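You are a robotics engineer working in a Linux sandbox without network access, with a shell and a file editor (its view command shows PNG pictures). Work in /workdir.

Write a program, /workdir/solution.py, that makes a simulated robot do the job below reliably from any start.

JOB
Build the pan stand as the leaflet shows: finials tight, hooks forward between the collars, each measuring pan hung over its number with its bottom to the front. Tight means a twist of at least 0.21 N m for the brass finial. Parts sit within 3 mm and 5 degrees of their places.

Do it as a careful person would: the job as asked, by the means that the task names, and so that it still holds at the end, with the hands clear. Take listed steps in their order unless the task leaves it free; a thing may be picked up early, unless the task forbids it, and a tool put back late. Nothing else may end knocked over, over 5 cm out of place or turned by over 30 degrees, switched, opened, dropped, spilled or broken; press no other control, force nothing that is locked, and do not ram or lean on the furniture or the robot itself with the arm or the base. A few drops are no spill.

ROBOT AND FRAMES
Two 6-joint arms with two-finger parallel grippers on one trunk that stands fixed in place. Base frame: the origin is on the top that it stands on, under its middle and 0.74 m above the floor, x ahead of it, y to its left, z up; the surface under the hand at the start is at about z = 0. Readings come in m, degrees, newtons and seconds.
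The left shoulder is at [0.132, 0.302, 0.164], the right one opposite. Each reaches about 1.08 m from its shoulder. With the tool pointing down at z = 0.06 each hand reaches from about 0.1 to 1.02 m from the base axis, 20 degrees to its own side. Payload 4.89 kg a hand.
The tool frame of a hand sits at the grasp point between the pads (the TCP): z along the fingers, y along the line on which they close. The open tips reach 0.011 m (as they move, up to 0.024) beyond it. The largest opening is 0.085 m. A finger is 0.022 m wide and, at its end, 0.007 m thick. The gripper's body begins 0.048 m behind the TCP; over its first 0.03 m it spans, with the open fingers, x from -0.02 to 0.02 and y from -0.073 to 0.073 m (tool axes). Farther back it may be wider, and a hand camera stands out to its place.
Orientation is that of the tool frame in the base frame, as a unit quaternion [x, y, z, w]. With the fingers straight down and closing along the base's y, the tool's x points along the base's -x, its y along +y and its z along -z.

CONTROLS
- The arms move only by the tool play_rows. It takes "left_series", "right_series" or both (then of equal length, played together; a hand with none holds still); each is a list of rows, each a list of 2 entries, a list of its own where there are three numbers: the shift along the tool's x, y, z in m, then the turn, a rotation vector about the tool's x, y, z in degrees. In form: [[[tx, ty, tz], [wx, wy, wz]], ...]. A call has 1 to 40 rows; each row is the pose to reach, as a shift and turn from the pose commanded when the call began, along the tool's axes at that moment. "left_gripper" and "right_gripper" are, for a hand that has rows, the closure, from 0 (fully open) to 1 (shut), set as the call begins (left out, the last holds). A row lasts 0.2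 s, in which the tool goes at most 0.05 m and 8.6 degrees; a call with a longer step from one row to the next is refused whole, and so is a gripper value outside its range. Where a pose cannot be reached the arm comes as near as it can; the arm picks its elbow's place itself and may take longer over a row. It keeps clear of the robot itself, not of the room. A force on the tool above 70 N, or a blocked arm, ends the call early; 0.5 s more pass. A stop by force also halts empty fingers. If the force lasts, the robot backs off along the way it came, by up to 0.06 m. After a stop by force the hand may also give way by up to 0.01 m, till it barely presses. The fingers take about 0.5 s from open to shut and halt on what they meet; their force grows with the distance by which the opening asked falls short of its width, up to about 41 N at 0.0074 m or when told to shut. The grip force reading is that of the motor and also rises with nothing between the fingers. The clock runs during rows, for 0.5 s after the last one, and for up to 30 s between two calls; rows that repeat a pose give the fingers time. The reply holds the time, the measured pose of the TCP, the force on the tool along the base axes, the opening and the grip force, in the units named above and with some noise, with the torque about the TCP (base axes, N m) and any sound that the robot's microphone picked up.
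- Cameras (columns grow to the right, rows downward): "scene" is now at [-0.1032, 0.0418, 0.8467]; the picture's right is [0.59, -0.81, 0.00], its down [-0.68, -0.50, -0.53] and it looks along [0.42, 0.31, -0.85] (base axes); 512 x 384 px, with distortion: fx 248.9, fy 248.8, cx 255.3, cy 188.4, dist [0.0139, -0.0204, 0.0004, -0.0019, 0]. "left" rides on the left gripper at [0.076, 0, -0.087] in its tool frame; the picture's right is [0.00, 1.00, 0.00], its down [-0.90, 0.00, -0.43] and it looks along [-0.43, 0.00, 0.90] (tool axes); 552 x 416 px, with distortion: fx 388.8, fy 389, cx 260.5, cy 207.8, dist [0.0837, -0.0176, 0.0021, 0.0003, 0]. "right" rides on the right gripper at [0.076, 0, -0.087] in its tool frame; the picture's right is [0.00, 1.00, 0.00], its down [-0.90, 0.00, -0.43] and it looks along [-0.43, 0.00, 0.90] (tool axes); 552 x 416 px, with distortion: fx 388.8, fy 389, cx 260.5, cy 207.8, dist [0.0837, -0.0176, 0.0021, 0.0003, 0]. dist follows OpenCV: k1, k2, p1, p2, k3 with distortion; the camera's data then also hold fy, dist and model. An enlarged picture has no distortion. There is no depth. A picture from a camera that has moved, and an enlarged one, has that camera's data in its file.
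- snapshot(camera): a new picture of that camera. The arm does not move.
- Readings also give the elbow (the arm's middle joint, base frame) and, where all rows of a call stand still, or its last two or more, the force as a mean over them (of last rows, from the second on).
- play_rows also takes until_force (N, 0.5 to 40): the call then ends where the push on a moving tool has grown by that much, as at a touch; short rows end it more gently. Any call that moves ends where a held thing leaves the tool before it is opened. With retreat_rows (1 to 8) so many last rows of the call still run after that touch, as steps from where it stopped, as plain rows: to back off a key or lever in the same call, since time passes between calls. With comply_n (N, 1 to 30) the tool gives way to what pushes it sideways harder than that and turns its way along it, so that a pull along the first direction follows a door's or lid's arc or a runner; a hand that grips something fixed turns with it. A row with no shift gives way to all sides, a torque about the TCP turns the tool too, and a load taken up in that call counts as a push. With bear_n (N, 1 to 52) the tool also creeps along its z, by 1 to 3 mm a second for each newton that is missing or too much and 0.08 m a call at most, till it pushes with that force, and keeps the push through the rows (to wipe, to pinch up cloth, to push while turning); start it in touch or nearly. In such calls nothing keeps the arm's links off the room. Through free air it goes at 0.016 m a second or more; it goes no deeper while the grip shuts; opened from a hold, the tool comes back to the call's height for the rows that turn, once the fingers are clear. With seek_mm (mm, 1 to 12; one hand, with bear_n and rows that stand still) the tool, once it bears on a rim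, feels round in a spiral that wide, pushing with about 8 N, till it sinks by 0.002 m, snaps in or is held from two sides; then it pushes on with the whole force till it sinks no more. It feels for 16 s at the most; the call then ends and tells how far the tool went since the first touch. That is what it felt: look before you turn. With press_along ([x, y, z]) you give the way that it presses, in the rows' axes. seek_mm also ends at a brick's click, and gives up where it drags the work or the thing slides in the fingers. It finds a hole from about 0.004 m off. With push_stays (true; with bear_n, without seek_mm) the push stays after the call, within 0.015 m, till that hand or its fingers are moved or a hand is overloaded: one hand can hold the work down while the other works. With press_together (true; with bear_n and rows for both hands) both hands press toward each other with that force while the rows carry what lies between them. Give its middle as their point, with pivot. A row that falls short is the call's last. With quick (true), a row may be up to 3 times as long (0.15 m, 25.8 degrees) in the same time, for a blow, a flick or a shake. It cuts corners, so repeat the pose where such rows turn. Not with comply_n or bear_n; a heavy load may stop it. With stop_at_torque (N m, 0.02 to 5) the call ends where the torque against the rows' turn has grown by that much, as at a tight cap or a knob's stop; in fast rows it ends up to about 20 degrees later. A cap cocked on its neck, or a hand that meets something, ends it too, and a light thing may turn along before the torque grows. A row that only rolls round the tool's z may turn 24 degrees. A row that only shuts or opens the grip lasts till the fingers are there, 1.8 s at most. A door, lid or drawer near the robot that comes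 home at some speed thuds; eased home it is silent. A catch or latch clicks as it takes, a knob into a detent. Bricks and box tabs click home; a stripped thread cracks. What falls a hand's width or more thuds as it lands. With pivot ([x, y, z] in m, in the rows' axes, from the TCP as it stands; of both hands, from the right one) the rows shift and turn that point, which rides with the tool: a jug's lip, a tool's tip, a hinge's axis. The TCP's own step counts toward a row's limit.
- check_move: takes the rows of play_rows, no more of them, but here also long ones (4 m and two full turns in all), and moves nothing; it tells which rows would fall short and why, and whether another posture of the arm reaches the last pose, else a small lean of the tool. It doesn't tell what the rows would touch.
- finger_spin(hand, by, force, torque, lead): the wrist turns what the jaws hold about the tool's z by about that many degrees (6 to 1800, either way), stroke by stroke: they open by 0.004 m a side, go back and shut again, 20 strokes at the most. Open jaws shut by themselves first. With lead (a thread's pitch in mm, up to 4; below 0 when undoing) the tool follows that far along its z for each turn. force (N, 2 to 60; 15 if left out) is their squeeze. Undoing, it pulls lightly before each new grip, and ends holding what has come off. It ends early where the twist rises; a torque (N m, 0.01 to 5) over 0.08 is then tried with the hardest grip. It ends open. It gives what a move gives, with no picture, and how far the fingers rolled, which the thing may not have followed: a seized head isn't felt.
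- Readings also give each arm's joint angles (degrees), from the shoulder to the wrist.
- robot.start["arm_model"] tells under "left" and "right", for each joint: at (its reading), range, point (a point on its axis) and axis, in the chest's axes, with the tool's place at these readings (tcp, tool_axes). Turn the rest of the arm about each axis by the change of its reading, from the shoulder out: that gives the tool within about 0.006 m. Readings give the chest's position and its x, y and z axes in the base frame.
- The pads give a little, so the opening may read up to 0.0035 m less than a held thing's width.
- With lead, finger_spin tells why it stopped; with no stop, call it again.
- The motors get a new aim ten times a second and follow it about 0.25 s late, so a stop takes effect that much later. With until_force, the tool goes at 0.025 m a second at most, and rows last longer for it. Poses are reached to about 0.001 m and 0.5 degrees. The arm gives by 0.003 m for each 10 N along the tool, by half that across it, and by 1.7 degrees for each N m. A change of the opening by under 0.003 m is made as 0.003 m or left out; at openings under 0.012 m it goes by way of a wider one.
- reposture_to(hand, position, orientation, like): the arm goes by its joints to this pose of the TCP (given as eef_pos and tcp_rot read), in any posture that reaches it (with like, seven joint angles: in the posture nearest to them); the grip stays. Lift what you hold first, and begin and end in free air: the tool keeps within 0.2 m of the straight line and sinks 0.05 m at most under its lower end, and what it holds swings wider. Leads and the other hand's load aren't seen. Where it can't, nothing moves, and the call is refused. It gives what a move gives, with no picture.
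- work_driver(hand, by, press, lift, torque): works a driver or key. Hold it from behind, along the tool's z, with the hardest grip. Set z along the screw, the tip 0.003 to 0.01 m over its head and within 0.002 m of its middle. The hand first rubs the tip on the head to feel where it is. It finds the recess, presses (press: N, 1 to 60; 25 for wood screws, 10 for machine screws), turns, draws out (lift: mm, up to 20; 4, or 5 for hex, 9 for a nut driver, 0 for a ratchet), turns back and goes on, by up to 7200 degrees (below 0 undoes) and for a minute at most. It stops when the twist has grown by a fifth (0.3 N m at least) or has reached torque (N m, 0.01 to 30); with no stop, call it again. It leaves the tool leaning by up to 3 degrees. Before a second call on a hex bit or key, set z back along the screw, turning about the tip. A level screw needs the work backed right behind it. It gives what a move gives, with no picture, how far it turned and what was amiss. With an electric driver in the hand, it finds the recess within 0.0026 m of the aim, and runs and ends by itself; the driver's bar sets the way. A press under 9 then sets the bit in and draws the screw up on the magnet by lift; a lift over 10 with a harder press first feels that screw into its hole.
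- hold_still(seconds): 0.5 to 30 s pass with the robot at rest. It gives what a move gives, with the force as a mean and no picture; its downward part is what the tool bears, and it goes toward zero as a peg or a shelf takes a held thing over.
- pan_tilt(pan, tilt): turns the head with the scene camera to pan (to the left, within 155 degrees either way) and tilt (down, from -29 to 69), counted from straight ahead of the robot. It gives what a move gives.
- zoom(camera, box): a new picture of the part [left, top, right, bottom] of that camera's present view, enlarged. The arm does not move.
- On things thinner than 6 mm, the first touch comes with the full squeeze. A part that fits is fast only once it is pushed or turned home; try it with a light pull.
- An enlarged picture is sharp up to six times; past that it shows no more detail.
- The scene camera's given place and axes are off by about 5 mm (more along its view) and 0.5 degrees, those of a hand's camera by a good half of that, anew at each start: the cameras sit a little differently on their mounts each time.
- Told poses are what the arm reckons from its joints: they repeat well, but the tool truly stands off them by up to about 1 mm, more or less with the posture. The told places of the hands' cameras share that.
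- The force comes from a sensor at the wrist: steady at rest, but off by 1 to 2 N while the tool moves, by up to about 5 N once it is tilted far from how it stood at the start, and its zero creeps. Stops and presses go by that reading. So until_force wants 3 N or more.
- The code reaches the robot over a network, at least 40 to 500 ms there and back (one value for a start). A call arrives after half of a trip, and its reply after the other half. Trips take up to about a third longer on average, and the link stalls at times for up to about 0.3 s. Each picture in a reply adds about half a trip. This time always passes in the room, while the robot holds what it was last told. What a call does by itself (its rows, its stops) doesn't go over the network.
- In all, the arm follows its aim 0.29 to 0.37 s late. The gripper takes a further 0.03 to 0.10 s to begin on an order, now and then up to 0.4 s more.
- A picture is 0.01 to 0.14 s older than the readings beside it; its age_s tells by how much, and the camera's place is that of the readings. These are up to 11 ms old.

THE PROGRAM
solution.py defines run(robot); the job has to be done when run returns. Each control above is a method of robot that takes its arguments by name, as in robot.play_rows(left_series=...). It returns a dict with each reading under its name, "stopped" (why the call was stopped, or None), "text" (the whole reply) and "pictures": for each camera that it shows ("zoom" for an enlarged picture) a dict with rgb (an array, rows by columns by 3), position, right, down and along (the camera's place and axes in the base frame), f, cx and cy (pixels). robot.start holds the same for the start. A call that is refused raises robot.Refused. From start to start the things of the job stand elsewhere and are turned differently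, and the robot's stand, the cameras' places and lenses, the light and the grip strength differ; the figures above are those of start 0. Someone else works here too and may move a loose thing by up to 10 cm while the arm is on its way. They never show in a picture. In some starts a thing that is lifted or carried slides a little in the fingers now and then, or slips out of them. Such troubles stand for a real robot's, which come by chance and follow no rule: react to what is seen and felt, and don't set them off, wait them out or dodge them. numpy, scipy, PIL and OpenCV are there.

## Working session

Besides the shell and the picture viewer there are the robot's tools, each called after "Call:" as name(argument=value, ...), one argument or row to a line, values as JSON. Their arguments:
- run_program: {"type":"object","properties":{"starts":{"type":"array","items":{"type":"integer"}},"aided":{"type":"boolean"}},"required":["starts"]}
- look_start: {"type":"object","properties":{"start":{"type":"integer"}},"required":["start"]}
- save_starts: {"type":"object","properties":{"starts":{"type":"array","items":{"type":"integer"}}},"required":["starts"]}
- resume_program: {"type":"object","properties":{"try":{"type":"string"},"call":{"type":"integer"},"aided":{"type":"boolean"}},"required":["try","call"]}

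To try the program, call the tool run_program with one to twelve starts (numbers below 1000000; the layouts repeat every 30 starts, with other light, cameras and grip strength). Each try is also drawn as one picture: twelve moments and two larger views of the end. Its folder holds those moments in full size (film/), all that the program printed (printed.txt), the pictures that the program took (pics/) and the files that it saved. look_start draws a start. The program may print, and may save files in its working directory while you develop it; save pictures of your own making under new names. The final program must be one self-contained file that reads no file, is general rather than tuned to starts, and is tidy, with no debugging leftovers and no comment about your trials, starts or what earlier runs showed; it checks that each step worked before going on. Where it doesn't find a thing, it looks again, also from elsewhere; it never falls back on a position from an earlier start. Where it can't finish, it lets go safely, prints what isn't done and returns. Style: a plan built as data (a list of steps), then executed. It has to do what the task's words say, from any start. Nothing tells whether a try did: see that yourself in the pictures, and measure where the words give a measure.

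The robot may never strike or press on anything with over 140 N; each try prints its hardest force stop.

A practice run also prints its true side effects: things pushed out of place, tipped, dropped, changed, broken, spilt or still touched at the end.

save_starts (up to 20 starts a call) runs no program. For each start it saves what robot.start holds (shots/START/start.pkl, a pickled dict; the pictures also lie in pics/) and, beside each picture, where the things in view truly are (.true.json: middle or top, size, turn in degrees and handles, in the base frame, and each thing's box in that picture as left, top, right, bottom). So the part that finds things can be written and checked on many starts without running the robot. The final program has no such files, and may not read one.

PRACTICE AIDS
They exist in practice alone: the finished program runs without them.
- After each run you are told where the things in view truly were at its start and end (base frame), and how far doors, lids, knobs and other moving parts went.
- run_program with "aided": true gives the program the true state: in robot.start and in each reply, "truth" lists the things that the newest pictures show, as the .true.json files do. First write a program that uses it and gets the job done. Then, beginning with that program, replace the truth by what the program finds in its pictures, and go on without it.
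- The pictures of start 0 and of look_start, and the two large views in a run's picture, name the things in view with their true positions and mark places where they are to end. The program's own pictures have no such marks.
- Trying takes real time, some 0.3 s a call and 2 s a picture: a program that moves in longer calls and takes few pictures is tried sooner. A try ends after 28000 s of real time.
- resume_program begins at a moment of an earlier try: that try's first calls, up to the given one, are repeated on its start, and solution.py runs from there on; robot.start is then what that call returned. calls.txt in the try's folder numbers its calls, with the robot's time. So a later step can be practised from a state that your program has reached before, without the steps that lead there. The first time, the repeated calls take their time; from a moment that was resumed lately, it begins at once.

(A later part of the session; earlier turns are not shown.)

```bash
cd /workdir && cat src/80_job.py dev/debug.py
```

```text
# ---------------------------------------------------------------- the steps

SWAY = (4, 3, 0, 0, 0, 0.7)
TIGHT = 0.3
PITCH = 1.25
PECKS = sorted((0.0012 * np.array([i + j / 2, 0.866 * j, 0]) for i in range(-3, 4) for j in range(-3, 4) if abs(i + j) < 4),
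               key=lambda offset: round(np.hypot(offset[0], 1.05 * offset[1]), 5))


def grips_from(points, yaws, tilts, openings):
    return [(Pose(point, down(yaw, tilt)), opening)
            for tilt in tilts for yaw in yaws for point in points for opening in openings]


def apart(first, here, second, there):
    """The gap, seen from above, between the main bodies of two parts at two poses; below 0 they overlap."""
    bodies = [(part.solids()[0].half[:2], pose.levelled()) for part, pose in ((first, here), (second, there))]
    gaps = []
    for (size, pose), (other_size, other) in (bodies, bodies[::-1]):
        seen = pose.inv() @ other
        gaps += list(np.abs(seen.p[:2]) - np.abs(seen.R[:2, :2]) @ other_size - size)
    return max(gaps)


class Builder(Handler):

    def stand(self, foot):
        """The finished stand's posts and rail, on a foot."""
        solids = [block([-10, y - 10, 0], [10, y + 10, 245]) for y in SOCKETS] + [block([-10, -172, 222], [12, 172, 238])]
        return [solid.placed(foot) for solid in solids]

    def choose_site(self):
        """Where the foot has to stand for the arm to get at all of the stand. If need be, the rail's board gives way."""
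        kin, here = self.hand.kin, self.foot.pose
        boards = [self.parts[name] for name in ('rail board', 'hook board', 'pan board')]
        tools = [Pose([0, y, z], down(0)) for y in (-0.16, -0.1, 0, 0.1, 0.16) for z in (0.26, 0.3)]
        sweep = [kin.solve(Pose(kin.points[0] + turn(Z, a) @ [0.45, 0, 0.13], down(a))) for a in range(-40, 70, 6)]

        def arm_room(foot):
            q = [kin.solve(foot @ tool) for tool in tools]
            if any(angles is None for angles in q):
                return -1
            return min(kin.clearance(q, self.fixtures).min(), kin.clearance(sweep, self.stand(foot)).min(), 0.025)

        def merit(foot):
            shift = max(np.linalg.norm((foot @ [0, y, 0] - here @ [0, y, 0]) * [1, 5, 0]) for y in (-0.16, 0.16))
            gaps = np.minimum([apart(self.foot, foot, board, board.pose) for board in boards], 0.008)
            return arm_room(foot) + gaps @ [regard, 2, 2] - 0.03 * shift

        self.site = here
        for regard in (2, 0.15):
            for scale in (2, 2, 1, 1, 0.5, 0.5):
                steps = itertools.product((0, 0.015, -0.015), (0, 0.006, -0.006), (0, 2, -2))
                self.site = max((flat(self.site.p + scale * np.array([x, y, 0]), self.site.yaw + scale * yaw)
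                                 for x, y, yaw in steps), key=merit)
            if arm_room(self.site) > 0.016:
                break

    def clear_site(self):
        """Moves the rail's board a little and lays the rail on it, if they are where the foot has to go."""
        board, rail = self.parts['rail board'], self.rail
        if apart(self.foot, self.site, board, board.pose) < 0.004:
            steps = sorted(itertools.product(np.arange(0, 0.036, 0.005), range(-21, 22, 3)), key=lambda s: np.hypot(s[0] / 0.05, s[1] / 30))
            goal = max((flat(board.pose.p + x * X, board.pose.yaw + yaw) for x, yaw in steps),
                       key=lambda goal: min(apart(self.foot, self.site, board, goal), 0.01))
            if np.abs((board.pose.inv() @ rail.pose @ [[0, -0.07, 0], [0, 0.07, 0]])[:, 0]).max() > 0.02:
                self.lay_rail()
            rail.rest(board, board.pose.inv() @ rail.pose)
            grips = grips_from([[0, y, 0.0205] for y in (0, -0.03, 0.03)], (90, -90), [0], [FULL_OPENING])
            self.drag(board, grips, 0.066, lambda: goal)
            rail.rest(None, rail.pose)
            self.search(rail)
        if apart(self.foot, self.site, rail, rail.pose) < 0.012:
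            self.lay_rail()

    def lay_rail(self):
        board = self.parts['rail board'].pose
        self.study_rail()
        roll = turn(Y, -90 * (self.rail.pose.R[2, 0] > 0.7))
        self.shift(self.rail, self.rail_grips, 0.014, [board @ Pose([0, 0, 0.025], roll)])

    def slide_foot(self, free):
        """Draws the foot to its site by those of its sockets that are empty."""
        foot = self.foot

        def goal():
            socket, other, there = foot.pose @ [0, y, 0], foot.pose @ [0, -y, 0], self.site @ [0, y, 0]
            swing = np.degrees(np.arctan2(np.cross(socket - other, there - other)[2], (socket - other) @ (there - other)))
            return foot.pose.turned(Z, swing, socket).shifted((there - socket) * [1, 1, 0])

        for _ in range(5):
            off = {y: np.linalg.norm((self.site @ [0, y, 0] - foot.pose @ [0, y, 0]) * [1, 0.5, 0]) for y in free}
            for y in sorted(free, key=lambda y: -off[y]):
                grips = grips_from([[0.002, y, 0.054]], [0], (30, 36, 24, 42), [0.05])
                if off[y] > 0.006 and self.choose(foot, grips):
                    break
            else:
                return
            self.drag(foot, grips, 0.028, goal)

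    def insert(self, seat, rim, force):
        """Lowers the held part into a seat. Where it stands on the rim, it is lifted and tried a little aside."""
        for offset in PECKS[:7]:
            self.put(seat.shifted(offset + (rim + 0.004) * Z), until_force=force)
            if self.lower(seat.shifted(offset), force) < 0.004:
                return
            self.put(seat.shifted(offset + (rim + 0.004) * Z))
        self.put(seat.shifted((rim + 0.03) * Z))
        raise Trouble('the %s does not go into its place' % self.held.name)

    def set_post(self, name, y):
        """Stands a post in the socket at y along the foot."""
        post, foot = self.parts[name], self.foot
        seat = Pose([0, y, FLOOR])
        self.take(post, lambda: grips_from([[0, 0, 0.187]], [0], (25, 31, 19, 37), [0.04]), 0.016,
                  [foot.pose @ seat, foot.pose @ seat.shifted(0.06 * Z)], lift=0.06)
        over = foot.pose @ seat.shifted(0.052 * Z)
        views = self.inspect([over @ Pose([0.012, -0.2 * y, 0.006]), over], 3, 3,
                             [[-0.045, -0.045, -0.02], [0.045, 0.045, 0]])
        foot.pose = fit(views, FOOT_MARKS, foot.pose, [2, 2, 0, 0, 0, 0.5])
        self.insert(foot.pose @ seat, 0.026, 15)
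        self.let_go(0.04)
        self.confirm(post, foot, seat)

    def confirm(self, part, base, seat, slack=None, point=(0, 0, 0)):
        """Makes sure that a part, or a point of it, has stayed where it was let go."""
        for lean in (None, 30, 50):
            part.rest(base, seat)
            view = self.look() if lean is None else self.look_from(
                camera_over(part.pose.p + part.top * Z, 0.2, lean, side) for side in (0, -45, 45))
            if view and self.refit(part, [view], slack) and np.linalg.norm(part.local @ point - seat @ point) < 0.006:
                return
        part.rest(None, part.pose.levelled())
        part.fallen = True
        raise Trouble('the %s has not stayed in its place' % part.name)

    def study_rail(self):
        """Finds out how the rail is rolled; afterwards its z runs along the holes."""
        rail = self.rail
        if rail.fallen:
            self.search(rail)
            rail.fallen = False
        yaw = wrap(rail.pose.yaw, 180)
        views = []
        for leans in ((0, 8, 16), (32, 40, -30)):
            view = self.look_from(camera_over(rail.pose.p, 0.33, lean, yaw, yaw) for lean in leans)
            if view:
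                ends = [rail.pose @ [[-0.04, y - 0.05, 0], [0.04, y + 0.05, 0]] for y in (-0.14, 0.14)]
                views += [view] + [self.look(end) for end in ends]
        pose = fit(views, BAR, flat(rail.pose.p, yaw), (6, 6, 6, 2, 18, 2), spreads=(1, 0.5, 0.2, 0, 0))
        rolls = [pose, pose.nudged([0, 0, 0, 0, -90, 0])]
        holes = [support(views, HOLES, pose) for pose in rolls]
        print('   rail', round(support(views, BAR, pose), 2), pose, holes)
        if support(views, BAR, pose) < rail.enough or max(holes) < 1.5 * min(holes):
            self.search(rail)
            raise Trouble('the holes of the rail are not to be made out')
        rail.pose = rolls[int(np.argmax(holes))]

    def rail_grips(self):
        side = Pose(R=turn(Y, 90 * (self.rail.pose.R[2, 0] > 0.7)))
        return [(side @ grip, opening)
                for grip, opening in grips_from([[0, 0, 0.0178], [0, 0, 0.02]], (90, -90), (15, 25, 0, -15, 35), (0.032, 0.025, 0.021))]

    def find_stud(self, post):
        """Measures how a post leans and returns the tip of its stud."""
        top = post.pose @ [0, 0, 0.21]
        view = self.look_from(Pose(top + [x, 0, 0.06], down(0, tilt)) for x, tilt in ((0.025, 25), (0.04, 30), (0.06, 35)))
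        post.rest(self.foot, Pose([0, np.copysign(0.16, post.local.p[1]), FLOOR]))
        if view:
            views = [view, self.look(top + [[-0.02, -0.02, 0], [0.02, 0.02, 0]])]
            view.screens = views[1].screens = view.screens + (self.rail.solids() if self.rail.base else [])
            if self.refit(post, views, (0.2, 0.2, 0, 1, 1, 1)):
                return post.pose @ [0, 0, 0.222]
        raise Trouble('the %s is not in its socket' % post.name)

    def set_rail(self):
        """Lowers the rail onto the studs. If an end comes down on a tip, the rail tips over to the other end, whose
        post has play enough to follow while the first end is tried a little aside."""
        hand, rail, foot = self.hand, self.rail, self.foot
        posts = [self.parts['post 1'], self.parts['post 2']]
        seat = foot.pose @ Pose([0, 0, FLOOR + 0.207])
        over = seat.shifted(0.045 * Z)
        if self.held is not rail:
            for post in posts:
                self.find_stud(post)
            self.study_rail()
        self.take(rail, self.rail_grips, 0.014, [seat, over], slack=(8, 8, 1, 0.15, 0.15, 0.4))
        self.inspect([over @ Pose([0.015, 0.01, 0.005]), over], 1, 1.5)
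        a, b = (post.pose @ [0, 0, 0.222] for post in posts)
        level = flat([*(a + b)[:2] / 2, seat.p[2]], np.degrees(np.arctan2(a[0] - b[0], b[1] - a[1])))
        pose, axis, height = level, level.R[:, 0], 0.026
        for offset in PECKS:
            self.put(pose.shifted(offset + height * Z))
            idle = hand.torque
            stopped = pose is level and self.put(pose.shifted(offset + 0.014 * Z), 0.015, until_force=7)
            tipping = (hand.torque - idle) @ axis
            short = 0.022 if stopped else self.lower(pose.shifted(offset), 8)
            print('   peck', offset * 1000, round(tipping, 2), round(short * 1000, 1), hand.force)
            if short < 0.005:
                break
            if short < 0.016 and pose is level:
                pose = level.turned(axis, 3.5 * np.sign(tipping))
                self.put(pose.shifted(offset + (short + 0.001) * Z))
            height = short + 0.005
            self.put(pose.shifted(offset + height * Z))
        else:
            self.put(pose.shifted(0.045 * Z))
            raise Trouble('the rail does not go onto the studs')
        if offset.any():
            self.put(level.shifted(0.003 * Z), 0.01)
            self.lower(level, 8)
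        self.let_go(0.03)
        self.confirm(rail, foot, foot.pose.inv() @ seat, SWAY)

    def start_finial(self, finial, post, grips):
        """Sets a finial on the tip of a stud."""
        if self.held is not finial:
            self.find_stud(post)
            if not self.choose(finial, grips):
                slanted = [(Pose([0, 0, 0.009], down(yaw, tilt)) @ Pose(-0.0195 * Z), 0.05) for tilt in (15, 25) for yaw in (0, 45, -45, 90)]
                places = [flat(self.parts['hook board'].pose @ [0.09, y, 0.012]) for y in (-0.02, -0.05, -0.08)]
                self.shift(finial, lambda: slanted, 0.028, [p for p in places if self.room(p @ grips[0][0], 0.05) > 0.016])
        tip = flat(post.pose @ [0, 0, 0.222])
        over = tip.shifted(0.014 * Z)
        self.take(finial, lambda: grips, 0.028, [tip.shifted(-0.008 * Z), tip.shifted(0.03 * Z)])
        self.inspect([over @ Pose([0.025, 0.012, 0.005]), over], 1, 0.5, [[-0.025, -0.025, 0], [0.025, 0.025, 0.02]])
        self.put(tip.shifted(0.004 * Z), until_force=5)
        short = self.lower(tip.shifted(-0.002 * Z), 5)
        print('   short', short, self.hand.force)
        if abs(short) > 0.004:
            self.put(over)
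            raise Trouble('the %s does not meet its stud' % finial.name)

    def spin(self, by):
        """Turns what is between the fingers along the thread and tells whether it has become tight."""
        hand = self.hand
        reply = hand.read(self.robot.finger_spin(hand='left', by=by, force=15, torque=TIGHT, lead=float(np.copysign(PITCH, by))))
        hand.aim = hand.pose
        return 'twist' in (reply['stopped'] or '')

    def set_finial(self, name, post):
        """Screws a finial down on a stud."""
        hand, finial, post = self.hand, self.parts[name], self.parts[post]
        grips = grips_from([[0, 0, 0.0262]], (0, 45, -45, 90, -90), [0], [0.05])
        seat = Pose([0, 0, 0.214])
        if finial.base is post:
            self.reach(finial, lambda: grips, slack=(2, 2, 1, 0, 0, 0))
        else:
            self.start_finial(finial, post, grips)
        home = self.foot.pose @ (post.local.p + seat.p + grips[0][0].p)
        for _ in range(6):
            tight = self.spin(1200)
            print('   spun', hand.pose.p - home, hand.force)
            if tight or hand.pose.p[2] < home[2] - 0.005:
                break
            hand.line(Pose([*home[:2], hand.aim.p[2]], hand.aim.R), 0.02)
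        if tight and hand.pose.p[2] > home[2] + 0.003:
            self.spin(-1800)
            tight = False
        self.let_go(0.045, 0.04)
        self.confirm(finial, post, seat, (2, 2, 3, 0, 0, 0))
        if not tight:
            raise Trouble('the %s is not tight' % name)

    def set_hook(self, name, y):
        """Lowers a hook between two collars. It is held by the fingers' corners, which fit between them too."""
        hand, hook, rail = self.hand, self.parts[name], self.rail
        seat = Pose([0, y, 0.0092])
        grips = [(Pose(R=down(yaw, tilt)) @ Pose([0.0045, 0, -0.0191]), 0.032) for tilt in (35, 28) for yaw in (90, -90)]
        self.take(hook, lambda: grips, 0.019, [rail.pose @ seat, rail.pose @ seat.shifted(0.04 * Z)], [rail], lift=0.04)
        over = rail.pose @ seat.shifted([0.002, 0, 0.03])
        views = self.inspect([over @ Pose([0.018, 0.01, 0.004]), over], 0, 3, [[-0.025, -0.02, 0], [0.04, 0.02, -0.05]])
        if not self.refit(rail, views, SWAY):
            raise Trouble('the rail is not to be seen under the hook')
        for offset in ([0.001, 0, 0.026], [0.001, 0, 0.018], [0, 0, 0.016]):
            self.put(rail.pose @ seat.shifted(offset), 0.02, until_force=6)
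            print('    ', (rail.pose @ seat).inv() @ hand.pose @ self.grip, hand.force)
        short = self.lower(rail.pose @ seat, 8)
        print('   short', short, hand.force)
        if short > 0.004:
            hand.line(hand.aim.shifted(0.03 * Z), 0.03)
            raise Trouble('the %s does not go over the rail' % name)
        self.let_go(0.032)
        self.refit(rail, [self.look()], SWAY)
        self.confirm(hook, rail, seat)

    def hang_pan(self, name, hook):
        hand, pan, hook, rail = self.hand, self.parts[name], self.parts[hook], self.rail
        radius, depth = np.array(PANS[name]) / 1000
        ring = np.array([radius + HANDLE / 1000, 0, 0.0015 - depth])
        low, tip = WIRE[2:] / 1000
        way = unit(tip - low)

        def hung(point, lean):
            R = turn(Y, -lean) @ np.array([Z, -Y, X]).T
            return hook.pose @ Pose(point - R @ ring, R)

        if self.held is not pan:
            view = self.look_from(camera_over(hook.pose @ low, 0.17, lean, rail.pose.yaw, rail.pose.yaw) for lean in (45, 55, 35))
            views = view and [view, self.look(hook.pose @ [[0, -0.04, 0.01], [0.04, 0.04, -0.055]])]
            if not (view and self.refit(rail, views, SWAY) and self.refit(hook, views, (0.3, 2, 0.3, 1, 2, 2))):
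                raise Trouble('the %s is not to be seen on the rail' % hook.name)
            print('   seen', hook.local)
        grips = [(Pose([0, 0, 0.015 - depth], down(yaw, tilt)) @ Pose((0.007 - finger_tip(2 * radius)) * Z), 2 * radius + 0.018)
                 for tilt in (12, 0, 24, -12) for yaw in (150, -150, 130, -130, 170, -170, 110, -110)]
        self.take(pan, lambda: grips, 2 * radius,
                  [hung(tip + 0.02 * way, 12), hung(low, -8)], [hook])
        print('   width', hand.opening)
        before = hung(tip + 0.015 * way, 12)
        self.inspect([before.shifted([0.025, 0.012, 0.012]), before], 2, 3,
                             ring + [[-0.03, -0.03, 0], [0.03, 0.03, 0]], 1.5)
        threading = [hung(tip + 0.005 * way, 12), hung(tip - 0.008 * way, 12), hung(low + 0.001 * way, 5), hung(low, -8)]
        seat = hung(low - 0.004 * Z, -8)
        passed = list(itertools.takewhile(lambda pose: not self.put(pose, 0.02, until_force=5), threading))
        short = self.lower(seat, 4) if len(passed) > 2 else 1
        print('   short', short, hand.force)
        if abs(short) > 0.0035:
            for pose in passed[::-1] + [before]:
                self.put(pose, 0.02)
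            raise Trouble('the ring of the %s does not go over the wire' % name)
        self.let_go(2 * radius + 0.014)
        self.confirm(pan, hook, hook.pose.inv() @ seat, (3, 3, 6, 3, 6, 3), ring)


def attempt(builder, name, step, *arguments):
    try:
        step(*arguments)
        return True
    except (Trouble, builder.robot.Refused) as trouble:
        print('%s: %s' % (name, trouble))
        if isinstance(trouble, Slipped):
            builder.forget()
        return False


def execute(builder, plan):
    """Tries each step up to six times; after every second try, what is still held is put back."""
    for k, entry in enumerate(plan):
        for count in range(6):
            if attempt(builder, *entry):
                break
            if builder.held and count % 2:
                attempt(builder, 'putting back', builder.put_back)
        else:
            print('Not done:', ', '.join(name for name, *_ in plan[k:]))
            return


def run(robot):
    builder = Builder(robot)
    plan = [('clearing the way', builder.park_right_arm),
            ('finding the wall', builder.find_wall),
            ('finding the parts', builder.survey),
            ('calibrating the camera', builder.calibrate),
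            ('choosing a site', builder.choose_site),
            ('clearing the site', builder.clear_site),
            ('foot', builder.slide_foot, (-0.16, 0.16)),
            ('post 1', builder.set_post, 'post 1', -0.16),
            ('foot', builder.slide_foot, (0.16,)),
            ('post 2', builder.set_post, 'post 2', 0.16),
            ('rail', builder.set_rail),
            ('finial 1', builder.set_finial, 'finial 1', 'post 1'),
            ('finial 2', builder.set_finial, 'finial 2', 'post 2')]
    plan += [('hook %d' % k, builder.set_hook, 'hook %d' % (5 - k), y / 1000) for k, y in enumerate(SEATS, 1)]
    plan += [(name, builder.hang_pan, name, 'hook %d' % (5 - k)) for k, name in enumerate(PANS, 1)]
    execute(builder, plan)


# ---- dev only
import pickle,time,traceback
np.set_printoptions(precision=4,suppress=True,linewidth=200)
LOG=[];STEP=[''];NCALL=[0];TRUTH={}
_fit,_score,_look=fit,Part.score,Bench.look
def _plain(shape): return [(s.kind,s.pose.p,s.pose.R,s.half,s.drawn) for s in shape]
def look(self,at=None):
    v=_look(self,at);v.n=len(LOG)
    LOG.append(dict(step=STEP[0],call=NCALL[0],rgb=cv2.imencode('.png',v.rgb)[1],pose=(v.pose.p,v.pose.R),tool=(v.tool.p,v.tool.R),f=v.f,centre=v.centre,dist=v.dist,opening=self.hand.opening,fits=[],held=self.held and self.held.name,grip=self.grip and (self.grip.p.copy(),self.grip.R),
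      parts={n:(p.pose.p,p.pose.R) for n,p in self.parts.items() if p.pose is not None}))
    return v
Bench.look=look
def fit(views,shape,pose,*a,**k):
    out=_fit(views,shape,pose,*a,**k)
    for v in views:
        if hasattr(v,'n'): LOG[v.n]['fits'].append((_plain(shape),(pose.p,pose.R),(out.p,out.R),_plain(v.screens)))
    return out
_refit,_spot=Bench.refit,Bench.spot
def refit(self,part,views,*a,**k):
    before=part.pose;S=[]
    def sc(s,vs,p): r=_score(s,vs,p);S.append((r,p));return r
    Part.score=sc;ok=_refit(self,part,views,*a,**k);Part.score=_score
    print('   refit',part.name,[v.n for v in views],'%.2f'%S[0][0],'' if ok else 'FAILED',before.inv()@S[0][1]);return ok
def spot(self,part,views,*a,**k):
    S=[]
    def sc(s,vs,p): r=_score(s,vs,p);S.append(r);return r
    Part.score=sc;ok=_spot(self,part,views,*a,**k);Part.score=_score
    print('   spot',part.name,[v.n for v in views],np.round(sorted(S)[::-1][:3],2),part.pose if ok else 'FAILED');return ok
Bench.refit,Bench.spot=refit,spot
_inspect=Handler.inspect
def inspect(self,*a,**k):
    before=self.grip;S=[]
    def sc(s,vs,p): r=_score(s,vs,p);S.append(r);return r
    Part.score=sc
    try: return _inspect(self,*a,**k)
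    finally:
        Part.score=_score;print('   inspect',len(LOG)-1,np.round(S,2),self.grip and before.inv()@self.grip)
Handler.inspect=inspect
class Spy:
    def __init__(s,r): s.r=r;s.start=r.start;s.Refused=r.Refused;s.clock=0
    def __getattr__(s,n):
        def call(**k):
            NCALL[0]+=1;r=getattr(s.r,n)(**k);s.clock=r.get('clock',s.clock)
            t=r['text'].split('clock')[0].strip() if n not in('snapshot','zoom') else ''
            if r.get('stopped') or n in('finger_spin',) or 'seek_mm' in k or any(w in r['text'] for w in('leant','out of reach','sound','heard','click','thud')): print('   #%d %s'%(NCALL[0],n),'|',brief(r['text']))
            return r
        return call
def brief(t):
    return ' '.join(l for l in t.split('\n') if not l.startswith(('left_','right_','chest','head','clock','left joints','right joints')))[:500].replace('the force on the tool changed by as much as was asked; the commanded pose now lies on the row\'s line, as far along as the tool got','touch')
_run=run;_execute=globals().get('execute')
def run(robot):
    t0=time.time();spy=Spy(robot)
    if RESUME: spy.start={'left_torque':[0,0,0],**RESUME['start'],**RESUME['reply'],'pictures':{'left':RESUME['lens']}}
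    START[0]=spy.start
    import sys,io
    out=sys.stdout;sys.stdout=buf=io.StringIO()
    try: _run(spy)
    except Exception: print(traceback.format_exc())
    sys.stdout=out;open('notes.txt','w').write(buf.getvalue());print(STEP[0],'|',buf.getvalue().strip().split('\n')[-1][:200])
    print('END clock %.0f real %.0f calls %d pics %d'%(spy.clock,time.time()-t0,NCALL[0],len(LOG)))
    pickle.dump(LOG,open('log.pkl','wb'))
def _state(b):
    P=lambda p:None if p is None else (p.p,p.R)
    d={k:P(v) for k,v in vars(b).items() if isinstance(v,Pose)}
    other={k:v for k,v in vars(b).items() if isinstance(v,(int,float,str,bool,np.floating))}
    return dict(poses=d,other=other,parts={n:P(p.pose) for n,p in b.parts.items()},bases={n:p.base and p.base.name for n,p in b.parts.items()},fallen={n:p.fallen for n,p in b.parts.items()},fixtures=_plain(b.fixtures),aim=P(b.hand.aim),held=b.held and b.held.name,
      start={k:v for k,v in START[0].items() if k in('arm_model','chest position')},lens={k:(np.zeros((416,552,3),np.uint8) if k=='rgb' else v) for k,v in START[0]['pictures']['left'].items()},
      reply={k:v for k,v in b.hand.reply.items() if k.startswith('left')},call=NCALL[0])
_forget=Handler.forget;STOP=[True]
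def forget(b):
    print('   SLIP',b.held.name,'hand',b.hand.pose,'part',b.hand.pose@b.grip,'from',b.origin)
    _forget(b);STATES[99]=dict(_state(b),index=INDEX[0],name='slip');pickle.dump(STATES,open('states.pkl','wb'))
    if STOP[0]: raise SystemExit
Handler.forget=forget;INDEX=[0]
START=[None];RESUME=None;UNTIL=None;STATES={}
def execute(b,plan):
    first=0
    if RESUME:
        first=RESUME['index'];NCALL[0]=RESUME['call']
        for k,v in RESUME['poses'].items(): setattr(b,k,Pose(*v))
        for k,v in RESUME['other'].items(): setattr(b,k,v)
        for k,v in RESUME['parts'].items(): b.parts[k].pose=v and Pose(*v)
        for k,v in RESUME['bases'].items():
            if v: b.parts[k].rest(b.parts[v],b.parts[v].pose.inv()@b.parts[k].pose)
        for k,v in RESUME.get('fallen',{}).items(): b.parts[k].fallen=v
        b.fixtures=[Solid(k,Pose(p,R),h,d) for k,p,R,h,d in RESUME['fixtures']];b.hand.aim=Pose(*RESUME['aim'])
        if RESUME['held']: b.hold(b.parts[RESUME['held']],b.grip)
    def wrapped(index,name,step):
        def f(*args):
            if index not in STATES: STATES[index]=dict(_state(b),index=index,name=name);pickle.dump(STATES,open('states.pkl','wb'))
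            if UNTIL is not None and index>=UNTIL: raise SystemExit
            INDEX[0]=index;STEP[0]=name;print('== %d %s #%d t=%.0f'%(index,name,NCALL[0],b.robot.clock))
            step(*args)
            if 'site' in name: print('   foot',b.foot.pose,'site',b.site,'wall',b.wall,'mount',CAMERA.inv()@b.mount)
        return f
    plan=[(name,wrapped(k,name,step),*args) for k,(name,step,*args) in enumerate(plan)][first:]
    try:
        if _execute: _execute(b,plan)
        else:
            for name,step,*args in plan: step(*args)
        STATES[first+len(plan)]=dict(_state(b),index=first+len(plan),name='end');pickle.dump(STATES,open('states.pkl','wb'))
    except SystemExit: pass
```

```bash
cd /workdir && cat dev/lib.py dev/mk.py dev/ed.py dev/notes.sh dev/show.py dev/dry.py dev/dryall.sh; ls; ls runs 2>/dev/null | tail -30
```

```text
import sys,pickle,glob,time,os
sys.path.insert(0,'/workdir/dev')
from mont import mont
for f in sorted(glob.glob('/workdir/src/[0-9]*.py')): exec(compile(open(f).read(),f,'exec'))
np.set_printoptions(precision=3,suppress=True,linewidth=200)
def pic(r): return list(r['pictures'].values())[0]
def overlay(view,items,scale=1,crop=None):
    im=cv2.resize(view.rgb,None,fx=scale,fy=scale,interpolation=cv2.INTER_CUBIC).copy()
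    allp=[]
    for shape,pose in items:
        pts,px,n,_=view.edges(shape,pose)
        if not len(px): continue
        w=agreement(view,shape,pose)[:,1]**2
        allp.append(px)
        for p,ww in zip(px,w):
            q=np.round((p+0.5)*scale-0.5).astype(int)
            cv2.rectangle(im,tuple(q-(scale>1)*0),tuple(q+1),(0,255,255) if ww>0.15 else (255,0,255),-1)
    if crop and allp:
        c=(np.vstack(allp).min(0)+np.vstack(allp).max(0))/2*scale
        w,h=crop; x=int(np.clip(c[0]-w/2,0,max(im.shape[1]-w,0)));y=int(np.clip(c[1]-h/2,0,max(im.shape[0]-h,0)))
        im=im[y:y+h,x:x+w]
    return im
def matches(view, shape, pose, blur):
    rows, pixels, normals,_ = view.edges(shape, pose)
    if not len(rows):
        return rows, pixels, normals, np.zeros(0)
    offsets, clear = view.steps(pixels, normals, 2.5 * blur)
    weight = clear ** 2 * np.exp(-0.5 * (offsets / blur) ** 2)
    best = np.arange(len(rows)), weight.argmax(1)
    return rows, pixels + offsets[best][:, None] * normals, normals, weight[best]
def dimfit(groups,par,free,blurs=(5,3,2,1.5,1,1,1),prior=3.0):
    """groups: list of (views, maker(par)->(shape,pose)); par: dict; free: names. Fits by re-matching edges."""
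    par=dict(par);p0=dict(par)
    for blur in blurs:
        rows=[];res=[];W=[]
        for views,maker in groups:
            shape,pose=maker(par)
            for v in views:
                eye=pose.inv()@v.pose.p
                def allpts(shape,pose,like=None):
                    eye=pose.inv()@v.pose.p
                    r=[s.edges(eye,step) for s in shape if s.drawn]
                    return r
                pts,tgt,nrm,w=matches(v,shape,pose,blur);pts=pts[:,:3]
                if not len(pts): continue
                # attach each point to its solid, in normalised solid coordinates
                step=4*min(np.linalg.norm(s.pose.p-eye) for s in shape)/v.f[0]
                own=np.zeros(len(pts),int);bd=np.full(len(pts),9.)
                for k,s in enumerate(shape):
                    if not s.drawn: continue
                    e=s.edges(eye,step)[:,:3]
                    if not len(e): continue
                    d=np.linalg.norm(pts[:,None]-e[None],axis=2).min(1);own[d<bd]=k;bd=np.minimum(bd,d)
                loc=np.array([(shape[k].pose.inv()@p)/np.maximum(shape[k].half,1e-9) for k,p in zip(own,pts)])
                def miss(pp):
                    sh,po=maker(pp);P=np.zeros_like(pts)
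                    for k in set(own): P[own==k]=sh[k].pose@(loc[own==k]*sh[k].half)
                    return ((v.project(po@P)-tgt)*nrm).sum(1)
                m=miss(par);J=np.stack([(miss({**par,n:par[n]+0.01})-m)/0.01 for n in free],1)
                rows.append(J);res.append(m);W.append(w)
        J=np.vstack(rows);m=np.concatenate(res);w=np.concatenate(W);st=np.zeros(len(free))
        cur=np.array([par[n]-p0[n] for n in free])
        for _ in range(5):
            t=w/(1+((m+J@st)/(0.5*blur))**2)/(0.5*blur)**2*0.25
            Hm=(J.T*t)@J+np.eye(len(free))/prior**2
            st=-np.linalg.solve(Hm,(J.T*t)@m+cur/prior**2)
        for n,s in zip(free,st): par[n]+=s
    sd=np.sqrt(np.diag(np.linalg.inv(Hm)))
    return par,dict(zip(free,sd))
def show(par,sd): print('  '.join('%s=%.2f(%.2f)'%(n,par[n],sd[n]) for n in sd))
def load(path): return pickle.load(open('/workdir/runs/%s/log.pkl'%path,'rb'))
def truths(L,name):
    best=[]
    for r in L:
        t=[x for x in r.get('truth',[]) if x['name']==name]
        if len(t)>len(best): best=t
    return best
def toolof(r):
    h=r['hand'];return Pose(h['left_eef_pos'],Rotation.from_quat(h['left_tcp_rot']).as_matrix()),h['left_opening']
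def mkview(r,mount=CAMERA):
    T,o=toolof(r);v=View(pic(r),T@mount,finger_screens(T,o));v.tool=T;return v
def unplain(L): return [Solid(k,Pose(p,R),h,d) for k,p,R,h,d in L]
def logview(e):
    rgb=cv2.imdecode(e['rgb'],1);R=e['pose'][1]
    v=View(dict(rgb=rgb,position=e['pose'][0],right=R[:,0],down=R[:,1],along=R[:,2],f=e['f'][0],fy=e['f'][1],cx=e['centre'][0],cy=e['centre'][1],dist=e['dist']))
    v.pose=Pose(*e['pose']);v.tool=Pose(*e['tool']);v.screens=finger_screens(v.tool,e['opening']);return v
def rundir(s):
    return s if '_' in str(s) else sorted(os.path.basename(d) for d in glob.glob('/workdir/runs/*_start%s'%s))[-1]
class Fake:
    Refused=RuntimeError
def restore(run,index):
    """A Builder with the knowledge that a run had at a step."""
    run=sorted(glob.glob('/workdir/runs/%s*'%run))[-1];S=pickle.load(open(run+'/states.pkl','rb'))[index]
    r=Fake();r.start={**S['start'],**S['reply'],'pictures':{'left':S['lens']}};b=Builder(r)
    for k,v in S['poses'].items(): setattr(b,k,Pose(*v))
    for k,v in S['other'].items(): setattr(b,k,v)
    for k,v in S['parts'].items(): b.parts[k].pose=v and Pose(*v)
    for k,v in S['bases'].items():
        if v: b.parts[k].rest(b.parts[v],b.parts[v].pose.inv()@b.parts[k].pose)
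    b.fixtures=unplain(S['fixtures']);b.hand.aim=Pose(*S['aim']);return b
def blame(b,tool,opening,but=()):
    q=b.hand.kin.solve(tool)
    if q is None: return 'unreachable'
    out={'self':b.hand.kin.clearance(q,[])[0]}
    for k,s in enumerate(b.fixtures): out['fix%d'%k]=b.hand.kin.clearance(q,[s])[0]
    f=finger_balls(opening)
    for n,p in b.parts.items():
        if p.pose is not None and p not in but:
            out[n]=b.hand.kin.clearance(q,p.solids())[0]
            out['f '+n]=0.008+4*min((s.distance(tool@f[:,:3])-f[:,3]).min() for s in p.solids())
    return ', '.join('%s %.0f'%(k,v*1000) for k,v in sorted(out.items(),key=lambda kv:kv[1])[:2] if v<0.03)
import sys,glob,pickle,base64,zlib,ast,os
# usage: mk.py [from=RUN:INDEX] [until=N] [extra.py] [final]
o=dict(a.split('=') for a in sys.argv[1:] if '=' in a)
s=''.join(open(f).read() for f in sorted(glob.glob('/workdir/src/[0-9]*.py')))
if 'final' not in sys.argv:
    s+=''.join(open(a).read() for a in sys.argv[1:] if a.endswith('.py'))
    s+=open('/workdir/dev/debug.py').read()
if 'from' in o:
    run,k=o['from'].split(':');run=sorted(glob.glob('/workdir/runs/%s*'%run))[-1]
    st=pickle.load(open(run+'/states.pkl','rb'))[int(k)]
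    s+='import base64,zlib\nRESUME=pickle.loads(zlib.decompress(base64.b64decode(%r)))\n'%base64.b64encode(zlib.compress(pickle.dumps(st)))
    print('resume',os.path.basename(run),'call',st['call'],st['name'])
if 'until' in o: s+='UNTIL=%s\n'%o['until']
ast.parse(s);open('/workdir/solution.py','w').write(s)
def sub(f,a,b):
    f='/workdir/'+f;s=open(f).read(); assert s.count(a)==1,(f,s.count(a),a); open(f,'w').write(s.replace(a,b,1))
def between(f,a,b,new):
    f='/workdir/'+f;s=open(f).read();i=s.index(a);j=len(s) if b is None else s.index(b,i+1);open(f,'w').write(s[:i]+new+s[j:])
#!/bin/bash
# notes.sh RUNPREFIX [from pattern]
for d in $(ls -d /workdir/runs/$1*); do echo "--- $(basename $d)"; sed -n "/${2:-==}/,\$p" $d/notes.txt | grep -v '^  File\|^    [a-z~^][a-z~^_.]*[(. ~^]\|^       \|^Traceback' | cut -c1-${3:-220}; done
from lib import *
# usage: show.py start n n n...  (r suffix: raw; f: film frame)
L=load(rundir(sys.argv[1]));ims=[];lab=[]
for a in sys.argv[2:]:
    n=int(a.rstrip('r'));e=L[n];v=logview(e);im=v.rgb
    if not a.endswith('r'):
        for sh,p0,p1,scr in e['fits'][-2:]:
            v.screens=unplain(scr);v.rgb=im;im=overlay(v,[(unplain(sh),Pose(*p1))])
    ims.append(im);lab.append('%s %s'%(a,e['step']))
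mont(ims,min(3,len(ims)),'/workdir/pics/a.png',lab)
"""Runs the plan without vision or physics on a layout, to test the motion planning."""
from layouts import *
import io,contextlib,lib
G=vars(lib)
def truth(s):
    T=layout(s);hb=tp(T['hook board'][0]) if 'hook board' in T else flat(np.mean([t['centre'] for t in T['square brass post']],0)*[1,1,0]+[0.1,0,0])
    foot=tp(T['limestone foot'][0]) if 'limestone foot' in T else flat(hb.p+[-0.1,0.34,0])
    r=T['collared brass rail'][0];rail=tp(r).shifted(r['centre'][2]*Z)
    if s in(5,17,23,28): rail=rail@Pose(R=turn(Y,-90))
    rb=tp(T['rail board'][0]) if 'rail board' in T else (rail.levelled() if rail.p[2]>0.02 else flat(foot.p+[0.19,0,0]))
    pb=tp(T['pan board'][0]) if 'pan board' in T else flat([hb.p[0]-0.008,foot.p[1]+0.335,0])
    P={'foot':foot,'hook board':hb,'rail':rail,'rail board':rb,'pan board':pb}
    for k,t in enumerate(sorted(T['brass finial'],key=lambda t:t['centre'][1]),1): P['finial %d'%k]=flat([*t['centre'][:2],0.012])
    for n,(x,y) in zip(PANS,((-0.045,-0.05),(0.113,0.05),(-0.045,0.05),(0.113,-0.05))): P[n]=pb@flat([x,y,0.012+PANS[n][1]/1000],180)
    return P
class Dummy:
    def __init__(s,tool): s.tool=tool;s.screens=[];s.pose=tool@CAMERA;s.twin=None
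class Dry:
    Refused=RuntimeError
    def __init__(s,start): s.start=start;s.r={k:v for k,v in start.items() if k.startswith('left')};s.r.update(text='',stopped=None,right_eef_pos=[0,-1,0]);s.rows=0;s.worst=(1,'');s.step='';s.width=0.028;s.kin=Kinematics(start)
    def set(s,P):
        q=s.kin.solve(P);a=np.zeros(7)
        if q is None: s.worst=(-1,s.step+' unreachable');q=s.b.hand.q
        a[JOINTS]=q;s.r.update({'left_eef_pos':P.p,'left_tcp_rot':Rotation.from_matrix(P.R).as_quat(),'left_joint angles':a});return q
    def play_rows(s,left_series=None,left_gripper=None,**k):
        if left_series:
            qs=[s.set(s.b.hand.aim@Pose(p,turn(w,1))) for p,w in left_series];s.rows+=len(qs)+3
            if np.abs(np.diff([s.b.hand.q]+qs,axis=0)).max()>30: s.worst=(-2,s.step+' jump')
            c=s.kin.clearance(qs[::2],s.b.obstacles())
            if c.min()<s.worst[0]:
                import traceback
                s.worst=(c.min(),s.step+('' if c.min()>0.007 else ' '+'/'.join(f.name for f in traceback.extract_stack()[-5:-2])+' '+blame(s.b,s.kin.poses(qs[::2][c.argmin()])[0],0.05)))
        if left_gripper is not None: s.r['left_opening']=s.width if left_gripper==1 else (1-left_gripper)*FULL_OPENING
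        return dict(s.r)
    def finger_spin(s,**k): s.set(s.b.hand.pose.shifted(-0.006*Z));return dict(s.r,stopped='twist',text='twist')
def patch(P,robot):
    G['fit']=lambda views,shape,guess,*a,**k:guess
    G['support']=lambda views,shape,pose:0.9 if shape is not HOLES or abs(pose.R[:,2]@robot.b.rail.pose.R[:,2])>0.7 else 0.1
    Bench.look=lambda b,at=None:Dummy(b.hand.pose)
    def spot(b,part,*a,**k):
        if part.pose is None or part.fallen: part.pose=P[part.name]
        return True
    Bench.spot=spot
    def wall(b):
        robot.b=b;b.wall=P['hook board'].p[0]-0.612;b.fixtures.append(block([-900,-2000,0],[b.wall*1000,2000,2000]))
    Bench.find_wall=wall;Bench.park_right_arm=lambda b:None
    def lower(b,pose,force=8): b.put(pose);return 0.0
    Handler.lower=lower
    if not hasattr(Handler,'_reach'): Handler._reach=Handler.reach
    def reach(b,part,*a,**k):
        robot.width=0.066 if 'board' in part.name else {'foot':.028,'post':.016,'rail':.014,'fini':.028,'hook':.019}.get(part.name[:4]) or PANS[part.name][0]/500
        c=Handler._reach(b,part,*a,**k);robot.log.append((part.name,round(angle(b.hand.pose.R[:,2],-Z))));return c
    Handler.reach=reach
_choose=Handler.choose;WHY=['']
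def choose(b,part,grips,goals=(),but=()):
    c=_choose(b,part,grips,goals,but)
    if c is None and VERBOSE:
        def room(g,o): return min([b.room(part.pose@g,o,[part]),b.room(backed(part.pose@g,HOVER),o)]+[b.room(x@g,o,[part,*but]) for x in goals])
        g,o=max(grips,key=lambda go:room(*go))
        WHY[0]='%s at %s wall %.3f tool %s: '%(part.name,part.pose.p,b.wall,(part.pose@g).R[:,2])+' | '.join([blame(b,part.pose@g,o,[part]),blame(b,backed(part.pose@g,HOVER),o)]+[blame(b,x@g,o,[part,*but]) for x in goals])+(' foot %s'%b.foot.pose.p[:2])
    return c
Handler.choose=choose;VERBOSE=os.environ.get('V')
def dry(s,hook=None):
    P=truth(s);robot=Dry(pickle.load(open('/workdir/shots/%d/start.pkl'%s,'rb')));robot.log=[];patch(P,robot);fails=[]
    def execute(b,plan):
        robot.b=b
        for name,step,*a in plan:
            robot.step=name;t=time.time()
            try:
                if hook: hook(b,name,P)
                step(*a)
            except Trouble as e:
                fails.append('%s: %s'%(name,e) if not VERBOSE else '' if fails and 'pan' in name and 'hook' in ''.join(fails) else '\n    %s: %s'%(name,WHY[0] if 'no room' in str(e) or 'no place' in str(e) else e))
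                if b.held: b.held.pose=Pose([5,5,5]);b.held=b.grip=b.hand.load=None
                if not name.startswith(('hook','fin')) and 'pan' not in name: break
            if time.time()-t>25: fails.append('%s slow %.0f'%(name,time.time()-t))
    G['execute']=execute
    with contextlib.redirect_stdout(io.StringIO()): G['run'](robot)
    return robot,fails,P
if __name__=='__main__':
    for s in map(int,sys.argv[1:]):
        t=time.time();r,fails,P=dry(s);b=r.b
        print(s,'%.0fs rows %d'%(time.time()-t,r.rows),'worst %.0f %s'%(r.worst[0]*1000,r.worst[1]),'move',np.round((b.foot.pose.p-P['foot'].p)[:2]*1000),'%.0f'%b.foot.pose.yaw,'takes',len(r.log),'board',np.round(b.parts['rail board'].pose.gap(P['rail board']),3),*fails,flush=True)
#!/bin/bash
cd /workdir/dev; export OMP_NUM_THREADS=1 OPENBLAS_NUM_THREADS=1
L=(${@:-$(seq 0 29)}); n=${#L[@]}; h=$(((n+1)/2))
python3 dry.py ${L[@]:0:$h} > /tmp/d1.txt 2>&1 & python3 dry.py ${L[@]:$h} > /tmp/d2.txt 2>&1; wait; cat /tmp/d1.txt /tmp/d2.txt
dev
pics
runs
shots
solution.py
src
start0
027_start19
028_start19
029_start19
030_start63
030_start65
030_start67
030_start71
030_start72
030_start73
030_start74
030_start77
030_start80
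030_start86
030_start88
030_start89
031_start74
032_start89
033_start65
034_start100
034_start104
034_start105
034_start106
034_start90
034_start91
034_start92
034_start94
034_start95
034_start96
034_start98
034_start99
```

```bash
cd /workdir && dev/notes.sh 034_start94 "== 13" 170 | head -80; cat dev/layouts.py; ls runs/034_start94
```

```text
--- 034_start94
== 13 hook 1 #208 t=730
   refit hook 4 [71] 0.70  [ 0.2 -0.2  0. ] mm [-0.52 -0.27 -0.09] deg
   refit hook 4 [72] 0.56  [-0.  -0.9 -0. ] mm [ 0.79 -0.08  0.09] deg
   refit hook 4 [71, 72] 0.63  [ 0.   0.9 -0. ] mm [-0.91 -0.13 -0.15] deg
   inspect 76 [0.23 0.23 0.42 0.22 0.42] [ -0.1  -1.5 -11.8] mm [ 0.03  0.05 -4.81] deg
   refit rail [73, 74, 75, 76] 0.57  [-0.  -1.4  0. ] mm [0.19 0.   0.  ] deg
     [ 1.6  0.  26.2] mm [ 0.04 -0.12 -0.01] deg [-0.7  2.1 -1. ]
     [ 1.2 -0.1 18. ] mm [ 0.04 -0.12 -0.01] deg [-0.9  2.3 -0.4]
     [ 0.5 -0.5 16. ] mm [ 0.04 -0.12 -0.01] deg [-1.1  2.3  0.3]
   #227 play_rows | stopped in row 9 (left hand): touch
   short -7.262824946871471e-05 [-0.8  1.8 -0.5]
   refit rail [77] 0.64  [-0.3  0.3  0. ] mm [0.09 0.   0.  ] deg
   refit hook 4 [78] 0.39  [0.5 2.1 0. ] mm [-0.7  -0.18 -0.08] deg
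== 14 hook 2 #231 t=772
   refit hook 3 [79] 0.71  [ 0.4 -0.1  0. ] mm [-0.85 -0.52 -0.05] deg
   refit hook 3 [80] 0.63  [-0.3 -1.   0. ] mm [ 1.37 -0.5   0.14] deg
   refit hook 3 [79, 80] 0.67  [ 0.   0.9 -0. ] mm [-1.32 -0.06 -0.18] deg
   inspect 84 [0.33 0.9  0.83 0.15 0.9 ] [ 0.3 -1.3 -5.2] mm [ 0.46  0.01 -4.92] deg
   refit rail [81, 82, 83, 84] 0.57  [ 0.1 -0.3  0. ] mm [-0.08  0.    0.  ] deg
     [ 1.3 -0.3 26.2] mm [0.07 0.17 0.1 ] deg [-1.   2.  -0.8]
     [ 1.3 -0.2 17.7] mm [0.05 0.1  0.03] deg [-0.8  2.1  0.1]
     [ 0.2  0.  17.1] mm [ 0.   -0.06  0.18] deg [-0.1  2.2  2.7]
   #249 play_rows | stopped in row 4 (left hand): touch
   short 0.01624583736429344 [-1.2  2.1 -0.4]
hook 2: the hook 3 does not go over the rail
== 14 hook 2 #250 t=807
   inspect 88 [0.89 0.81 0.83 0.27 0.89] [-0.  -0.1  0. ] mm [-0.09  0.01 -0.38] deg
   refit rail [85, 86, 87, 88] 0.65  [0.3 0.6 0. ] mm [0.13 0.   0.  ] deg
     [ 1.3  0.3 26.2] mm [-0.05 -0.02 -0.12] deg [-1.1  2.4  0.1]
     [ 1.2  0.3 18.4] mm [-0.17 -0.16 -0.1 ] deg [-1.1  2.1 -0.4]
     [ 0.2 -0.1 16.5] mm [-0.05 -0.02 -0.12] deg [-1.2  1.9  0. ]
   #260 play_rows | stopped in row 6 (left hand): touch
   short 0.008476348095229763 [0.2 1.7 0.8]
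hook 2: the hook 3 does not go over the rail
== 14 hook 2 #265 t=839
   refit hook 3 [89] 0.68  [-0.3  1.9  0. ] mm [ 0.22 -0.82  0.01] deg
   refit hook 3 [90] 0.49  [ 0.1 -1.  -0. ] mm [ 1.09 -0.04  0.02] deg
   refit hook 3 [89, 90] 0.60  [-0.1  0.7  0. ] mm [-0.49 -0.01 -0.01] deg
   inspect 94 [0.89 0.91 0.45 0.33 0.89] [ 0.  -1.3  0.5] mm [ 0.03 -0.   -5.23] deg
   refit rail [91, 92, 93, 94] 0.64  [-0.9 -0.5  0. ] mm [-0.11  0.    0.  ] deg
     [ 1.4 -0.  25.9] mm [ 0.07 -0.27 -0.18] deg [-0.9  2.  -0.3]
     [ 1.6  0.1 18.4] mm [ 0.07 -0.27 -0.18] deg [-0.7  2.7 -0.3]
     [ 0.6  0.4 16.8] mm [-0.04 -0.33 -0.13] deg [1.3 2.4 1.1]
   #283 play_rows | stopped in row 6 (left hand): touch
   short 0.008569973677764575 [-0.2 -1.  -1.9]
hook 2: the hook 3 does not go over the rail
== 14 hook 2 #284 t=871
   inspect 98 [0.92 0.91 0.89 0.3  0.92] [ 0.1  0.  -0. ] mm [ 0.07 -0.01  0.  ] deg
   refit rail [95, 96, 97, 98] 0.66  [0.3 0.6 0. ] mm [0.01 0.   0.  ] deg
     [ 1.3  0.6 27. ] mm [ 0.04 -0.01  0.05] deg [-0.6  2.4 -0.6]
     [ 1.6  0.3 18.4] mm [ 0.04 -0.01  0.05] deg [-0.9  2.3 -0.3]
     [ 0.6 -0.3 17.5] mm [ 0.04 -0.01  0.05] deg [0.6 3.1 0.5]
   #294 play_rows | stopped in row 6 (left hand): touch
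   short 0.010714402018758229 [1.1 2.6 1.5]
hook 2: the hook 3 does not go over the rail
   #297 play_rows | stopped in row 16 (left hand): touch
== 14 hook 2 #299 t=902
   refit hook 3 [99] 0.73  [0.1 1.7 0. ] mm [-0.7  -0.16 -0.05] deg
   refit hook 3 [100] 0.35  [-0.2 -1.2 -0. ] mm [1.52 0.   0.15] deg
   refit hook 3 [99, 100] 0.61  [0.1 1.1 0. ] mm [-1.44 -0.19 -0.11] deg
   inspect 104 [0.27 0.89 0.24 0.24 0.89] [ 0.5 -1.3 -3.9] mm [ 0.58 -0.02 -4.87] deg
   refit rail [101, 102, 103, 104] 0.60  [-0.3 -0.7  0. ] mm [0.1 0.  0. ] deg
     [ 1.  -0.3 26.3] mm [-0.23  0.05 -0.02] deg [-1.   1.9 -0.1]
     [ 0.9 -0.2 17.5] mm [-0.23  0.05 -0.02] deg [-0.7  2.7 -0.5]
     [-0.2 -0.5 16.4] mm [-0.23  0.05 -0.02] deg [-0.8  2.4 -0.3]
   short -0.004712853321653082 [0.5 2.8 2. ]
   refit rail [105] 0.60  [ 0.1 -0.   0. ] mm [-0.03  0.    0.  ] deg
   refit hook 3 [106] 0.56  [0.1 0.3 0. ] mm [ 2.14 -0.02  0.18] deg
== 15 hook 3 #321 t=937
   refit hook 2 [107] 0.47  [ 0.5 -0.   0. ] mm [-0.53 -0.34 -0.06] deg
   refit hook 2 [108] 0.36  [ 0.  -0.2 -0. ] mm [ 0.3  -0.42 -0.02] deg
   refit hook 2 [107, 108] 0.43  [-0.1  0.1  0. ] mm [-0.01  0.01 -0.06] deg
   inspect 112 [0.78 0.93 0.74 0.78 0.93] [ 0.1 -1.  -4.2] mm [ 0.06 -0.01  1.98] deg
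   refit rail [109, 110, 111, 112] 0.61  [0.1 0.8 0. ] mm [-0.03  0.    0.  ] deg
     [ 0.7 -0.3 25.5] mm [-0.02 -0.17  0.08] deg [-0.6  2.7  0. ]
     [ 0.7 -0.3 17.8] mm [ 0.03 -0.02  0.08] deg [-1.1  2.5  0. ]
     [ 0.2  0.5 15.8] mm [ 0.03 -0.02  0.08] deg [-1.4  2.1 -0.2]
   short -0.0036795111123378577 [-0.5  2.6  5.8]
   refit rail [113] 0.58  [ 0.3 -0.4  0. ] mm [-0.04  0.    0.  ] deg
from lib import *
import json
def layout(s):
    T={}
    for c in('scene','left','right'):
        d=json.load(open('/workdir/shots/%d/pics/000_%s.true.json'%(s,c)))['things'];seen={}
        for t in d: seen.setdefault(t['name'],[]).append(t)
        for k,v in seen.items():
            if len(v)>len(T.get(k,[])):T[k]=v
    return T
def tp(t): return flat([*t['centre'][:2],0],wrap(t['yaw']-90,180))
if __name__=='__main__':
  ims=[]
  for s in range(30):
    T=layout(s);im=np.full((150,276,3),255,np.uint8)
    P=lambda p:(int((p[1]+0.12)*230),int((p[0]+0.02)*230))
    for n,col in(('hook board',(0,150,0)),('pan board',(0,150,0)),('rail board',(0,200,100)),('limestone foot',(90,90,90)),('collared brass rail',(255,120,0)),('square brass post',(255,0,0))):
        for t in T.get(n,[]):
            a,b=t['size'][1]/2,t['size'][0]/2
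            cv2.polylines(im,[np.array([P(tp(t)@[x,y,0]) for x,y in((a,b),(-a,b),(-a,-b),(a,-b))])],True,col,1)
    cv2.circle(im,P([0.06,0.42]),int(0.214*230),(0,0,255),1)
    cv2.putText(im,str(s),(4,20),0,0.6,(0,0,0),2);cv2.rectangle(im,(0,0),(275,149),(0,0,0));ims.append(im)
  mont(ims,6,'/workdir/pics/a.png')
calls.txt
film
film.png
log.pkl
notes.txt
pics
printed.txt
solution.py
states.pkl
```

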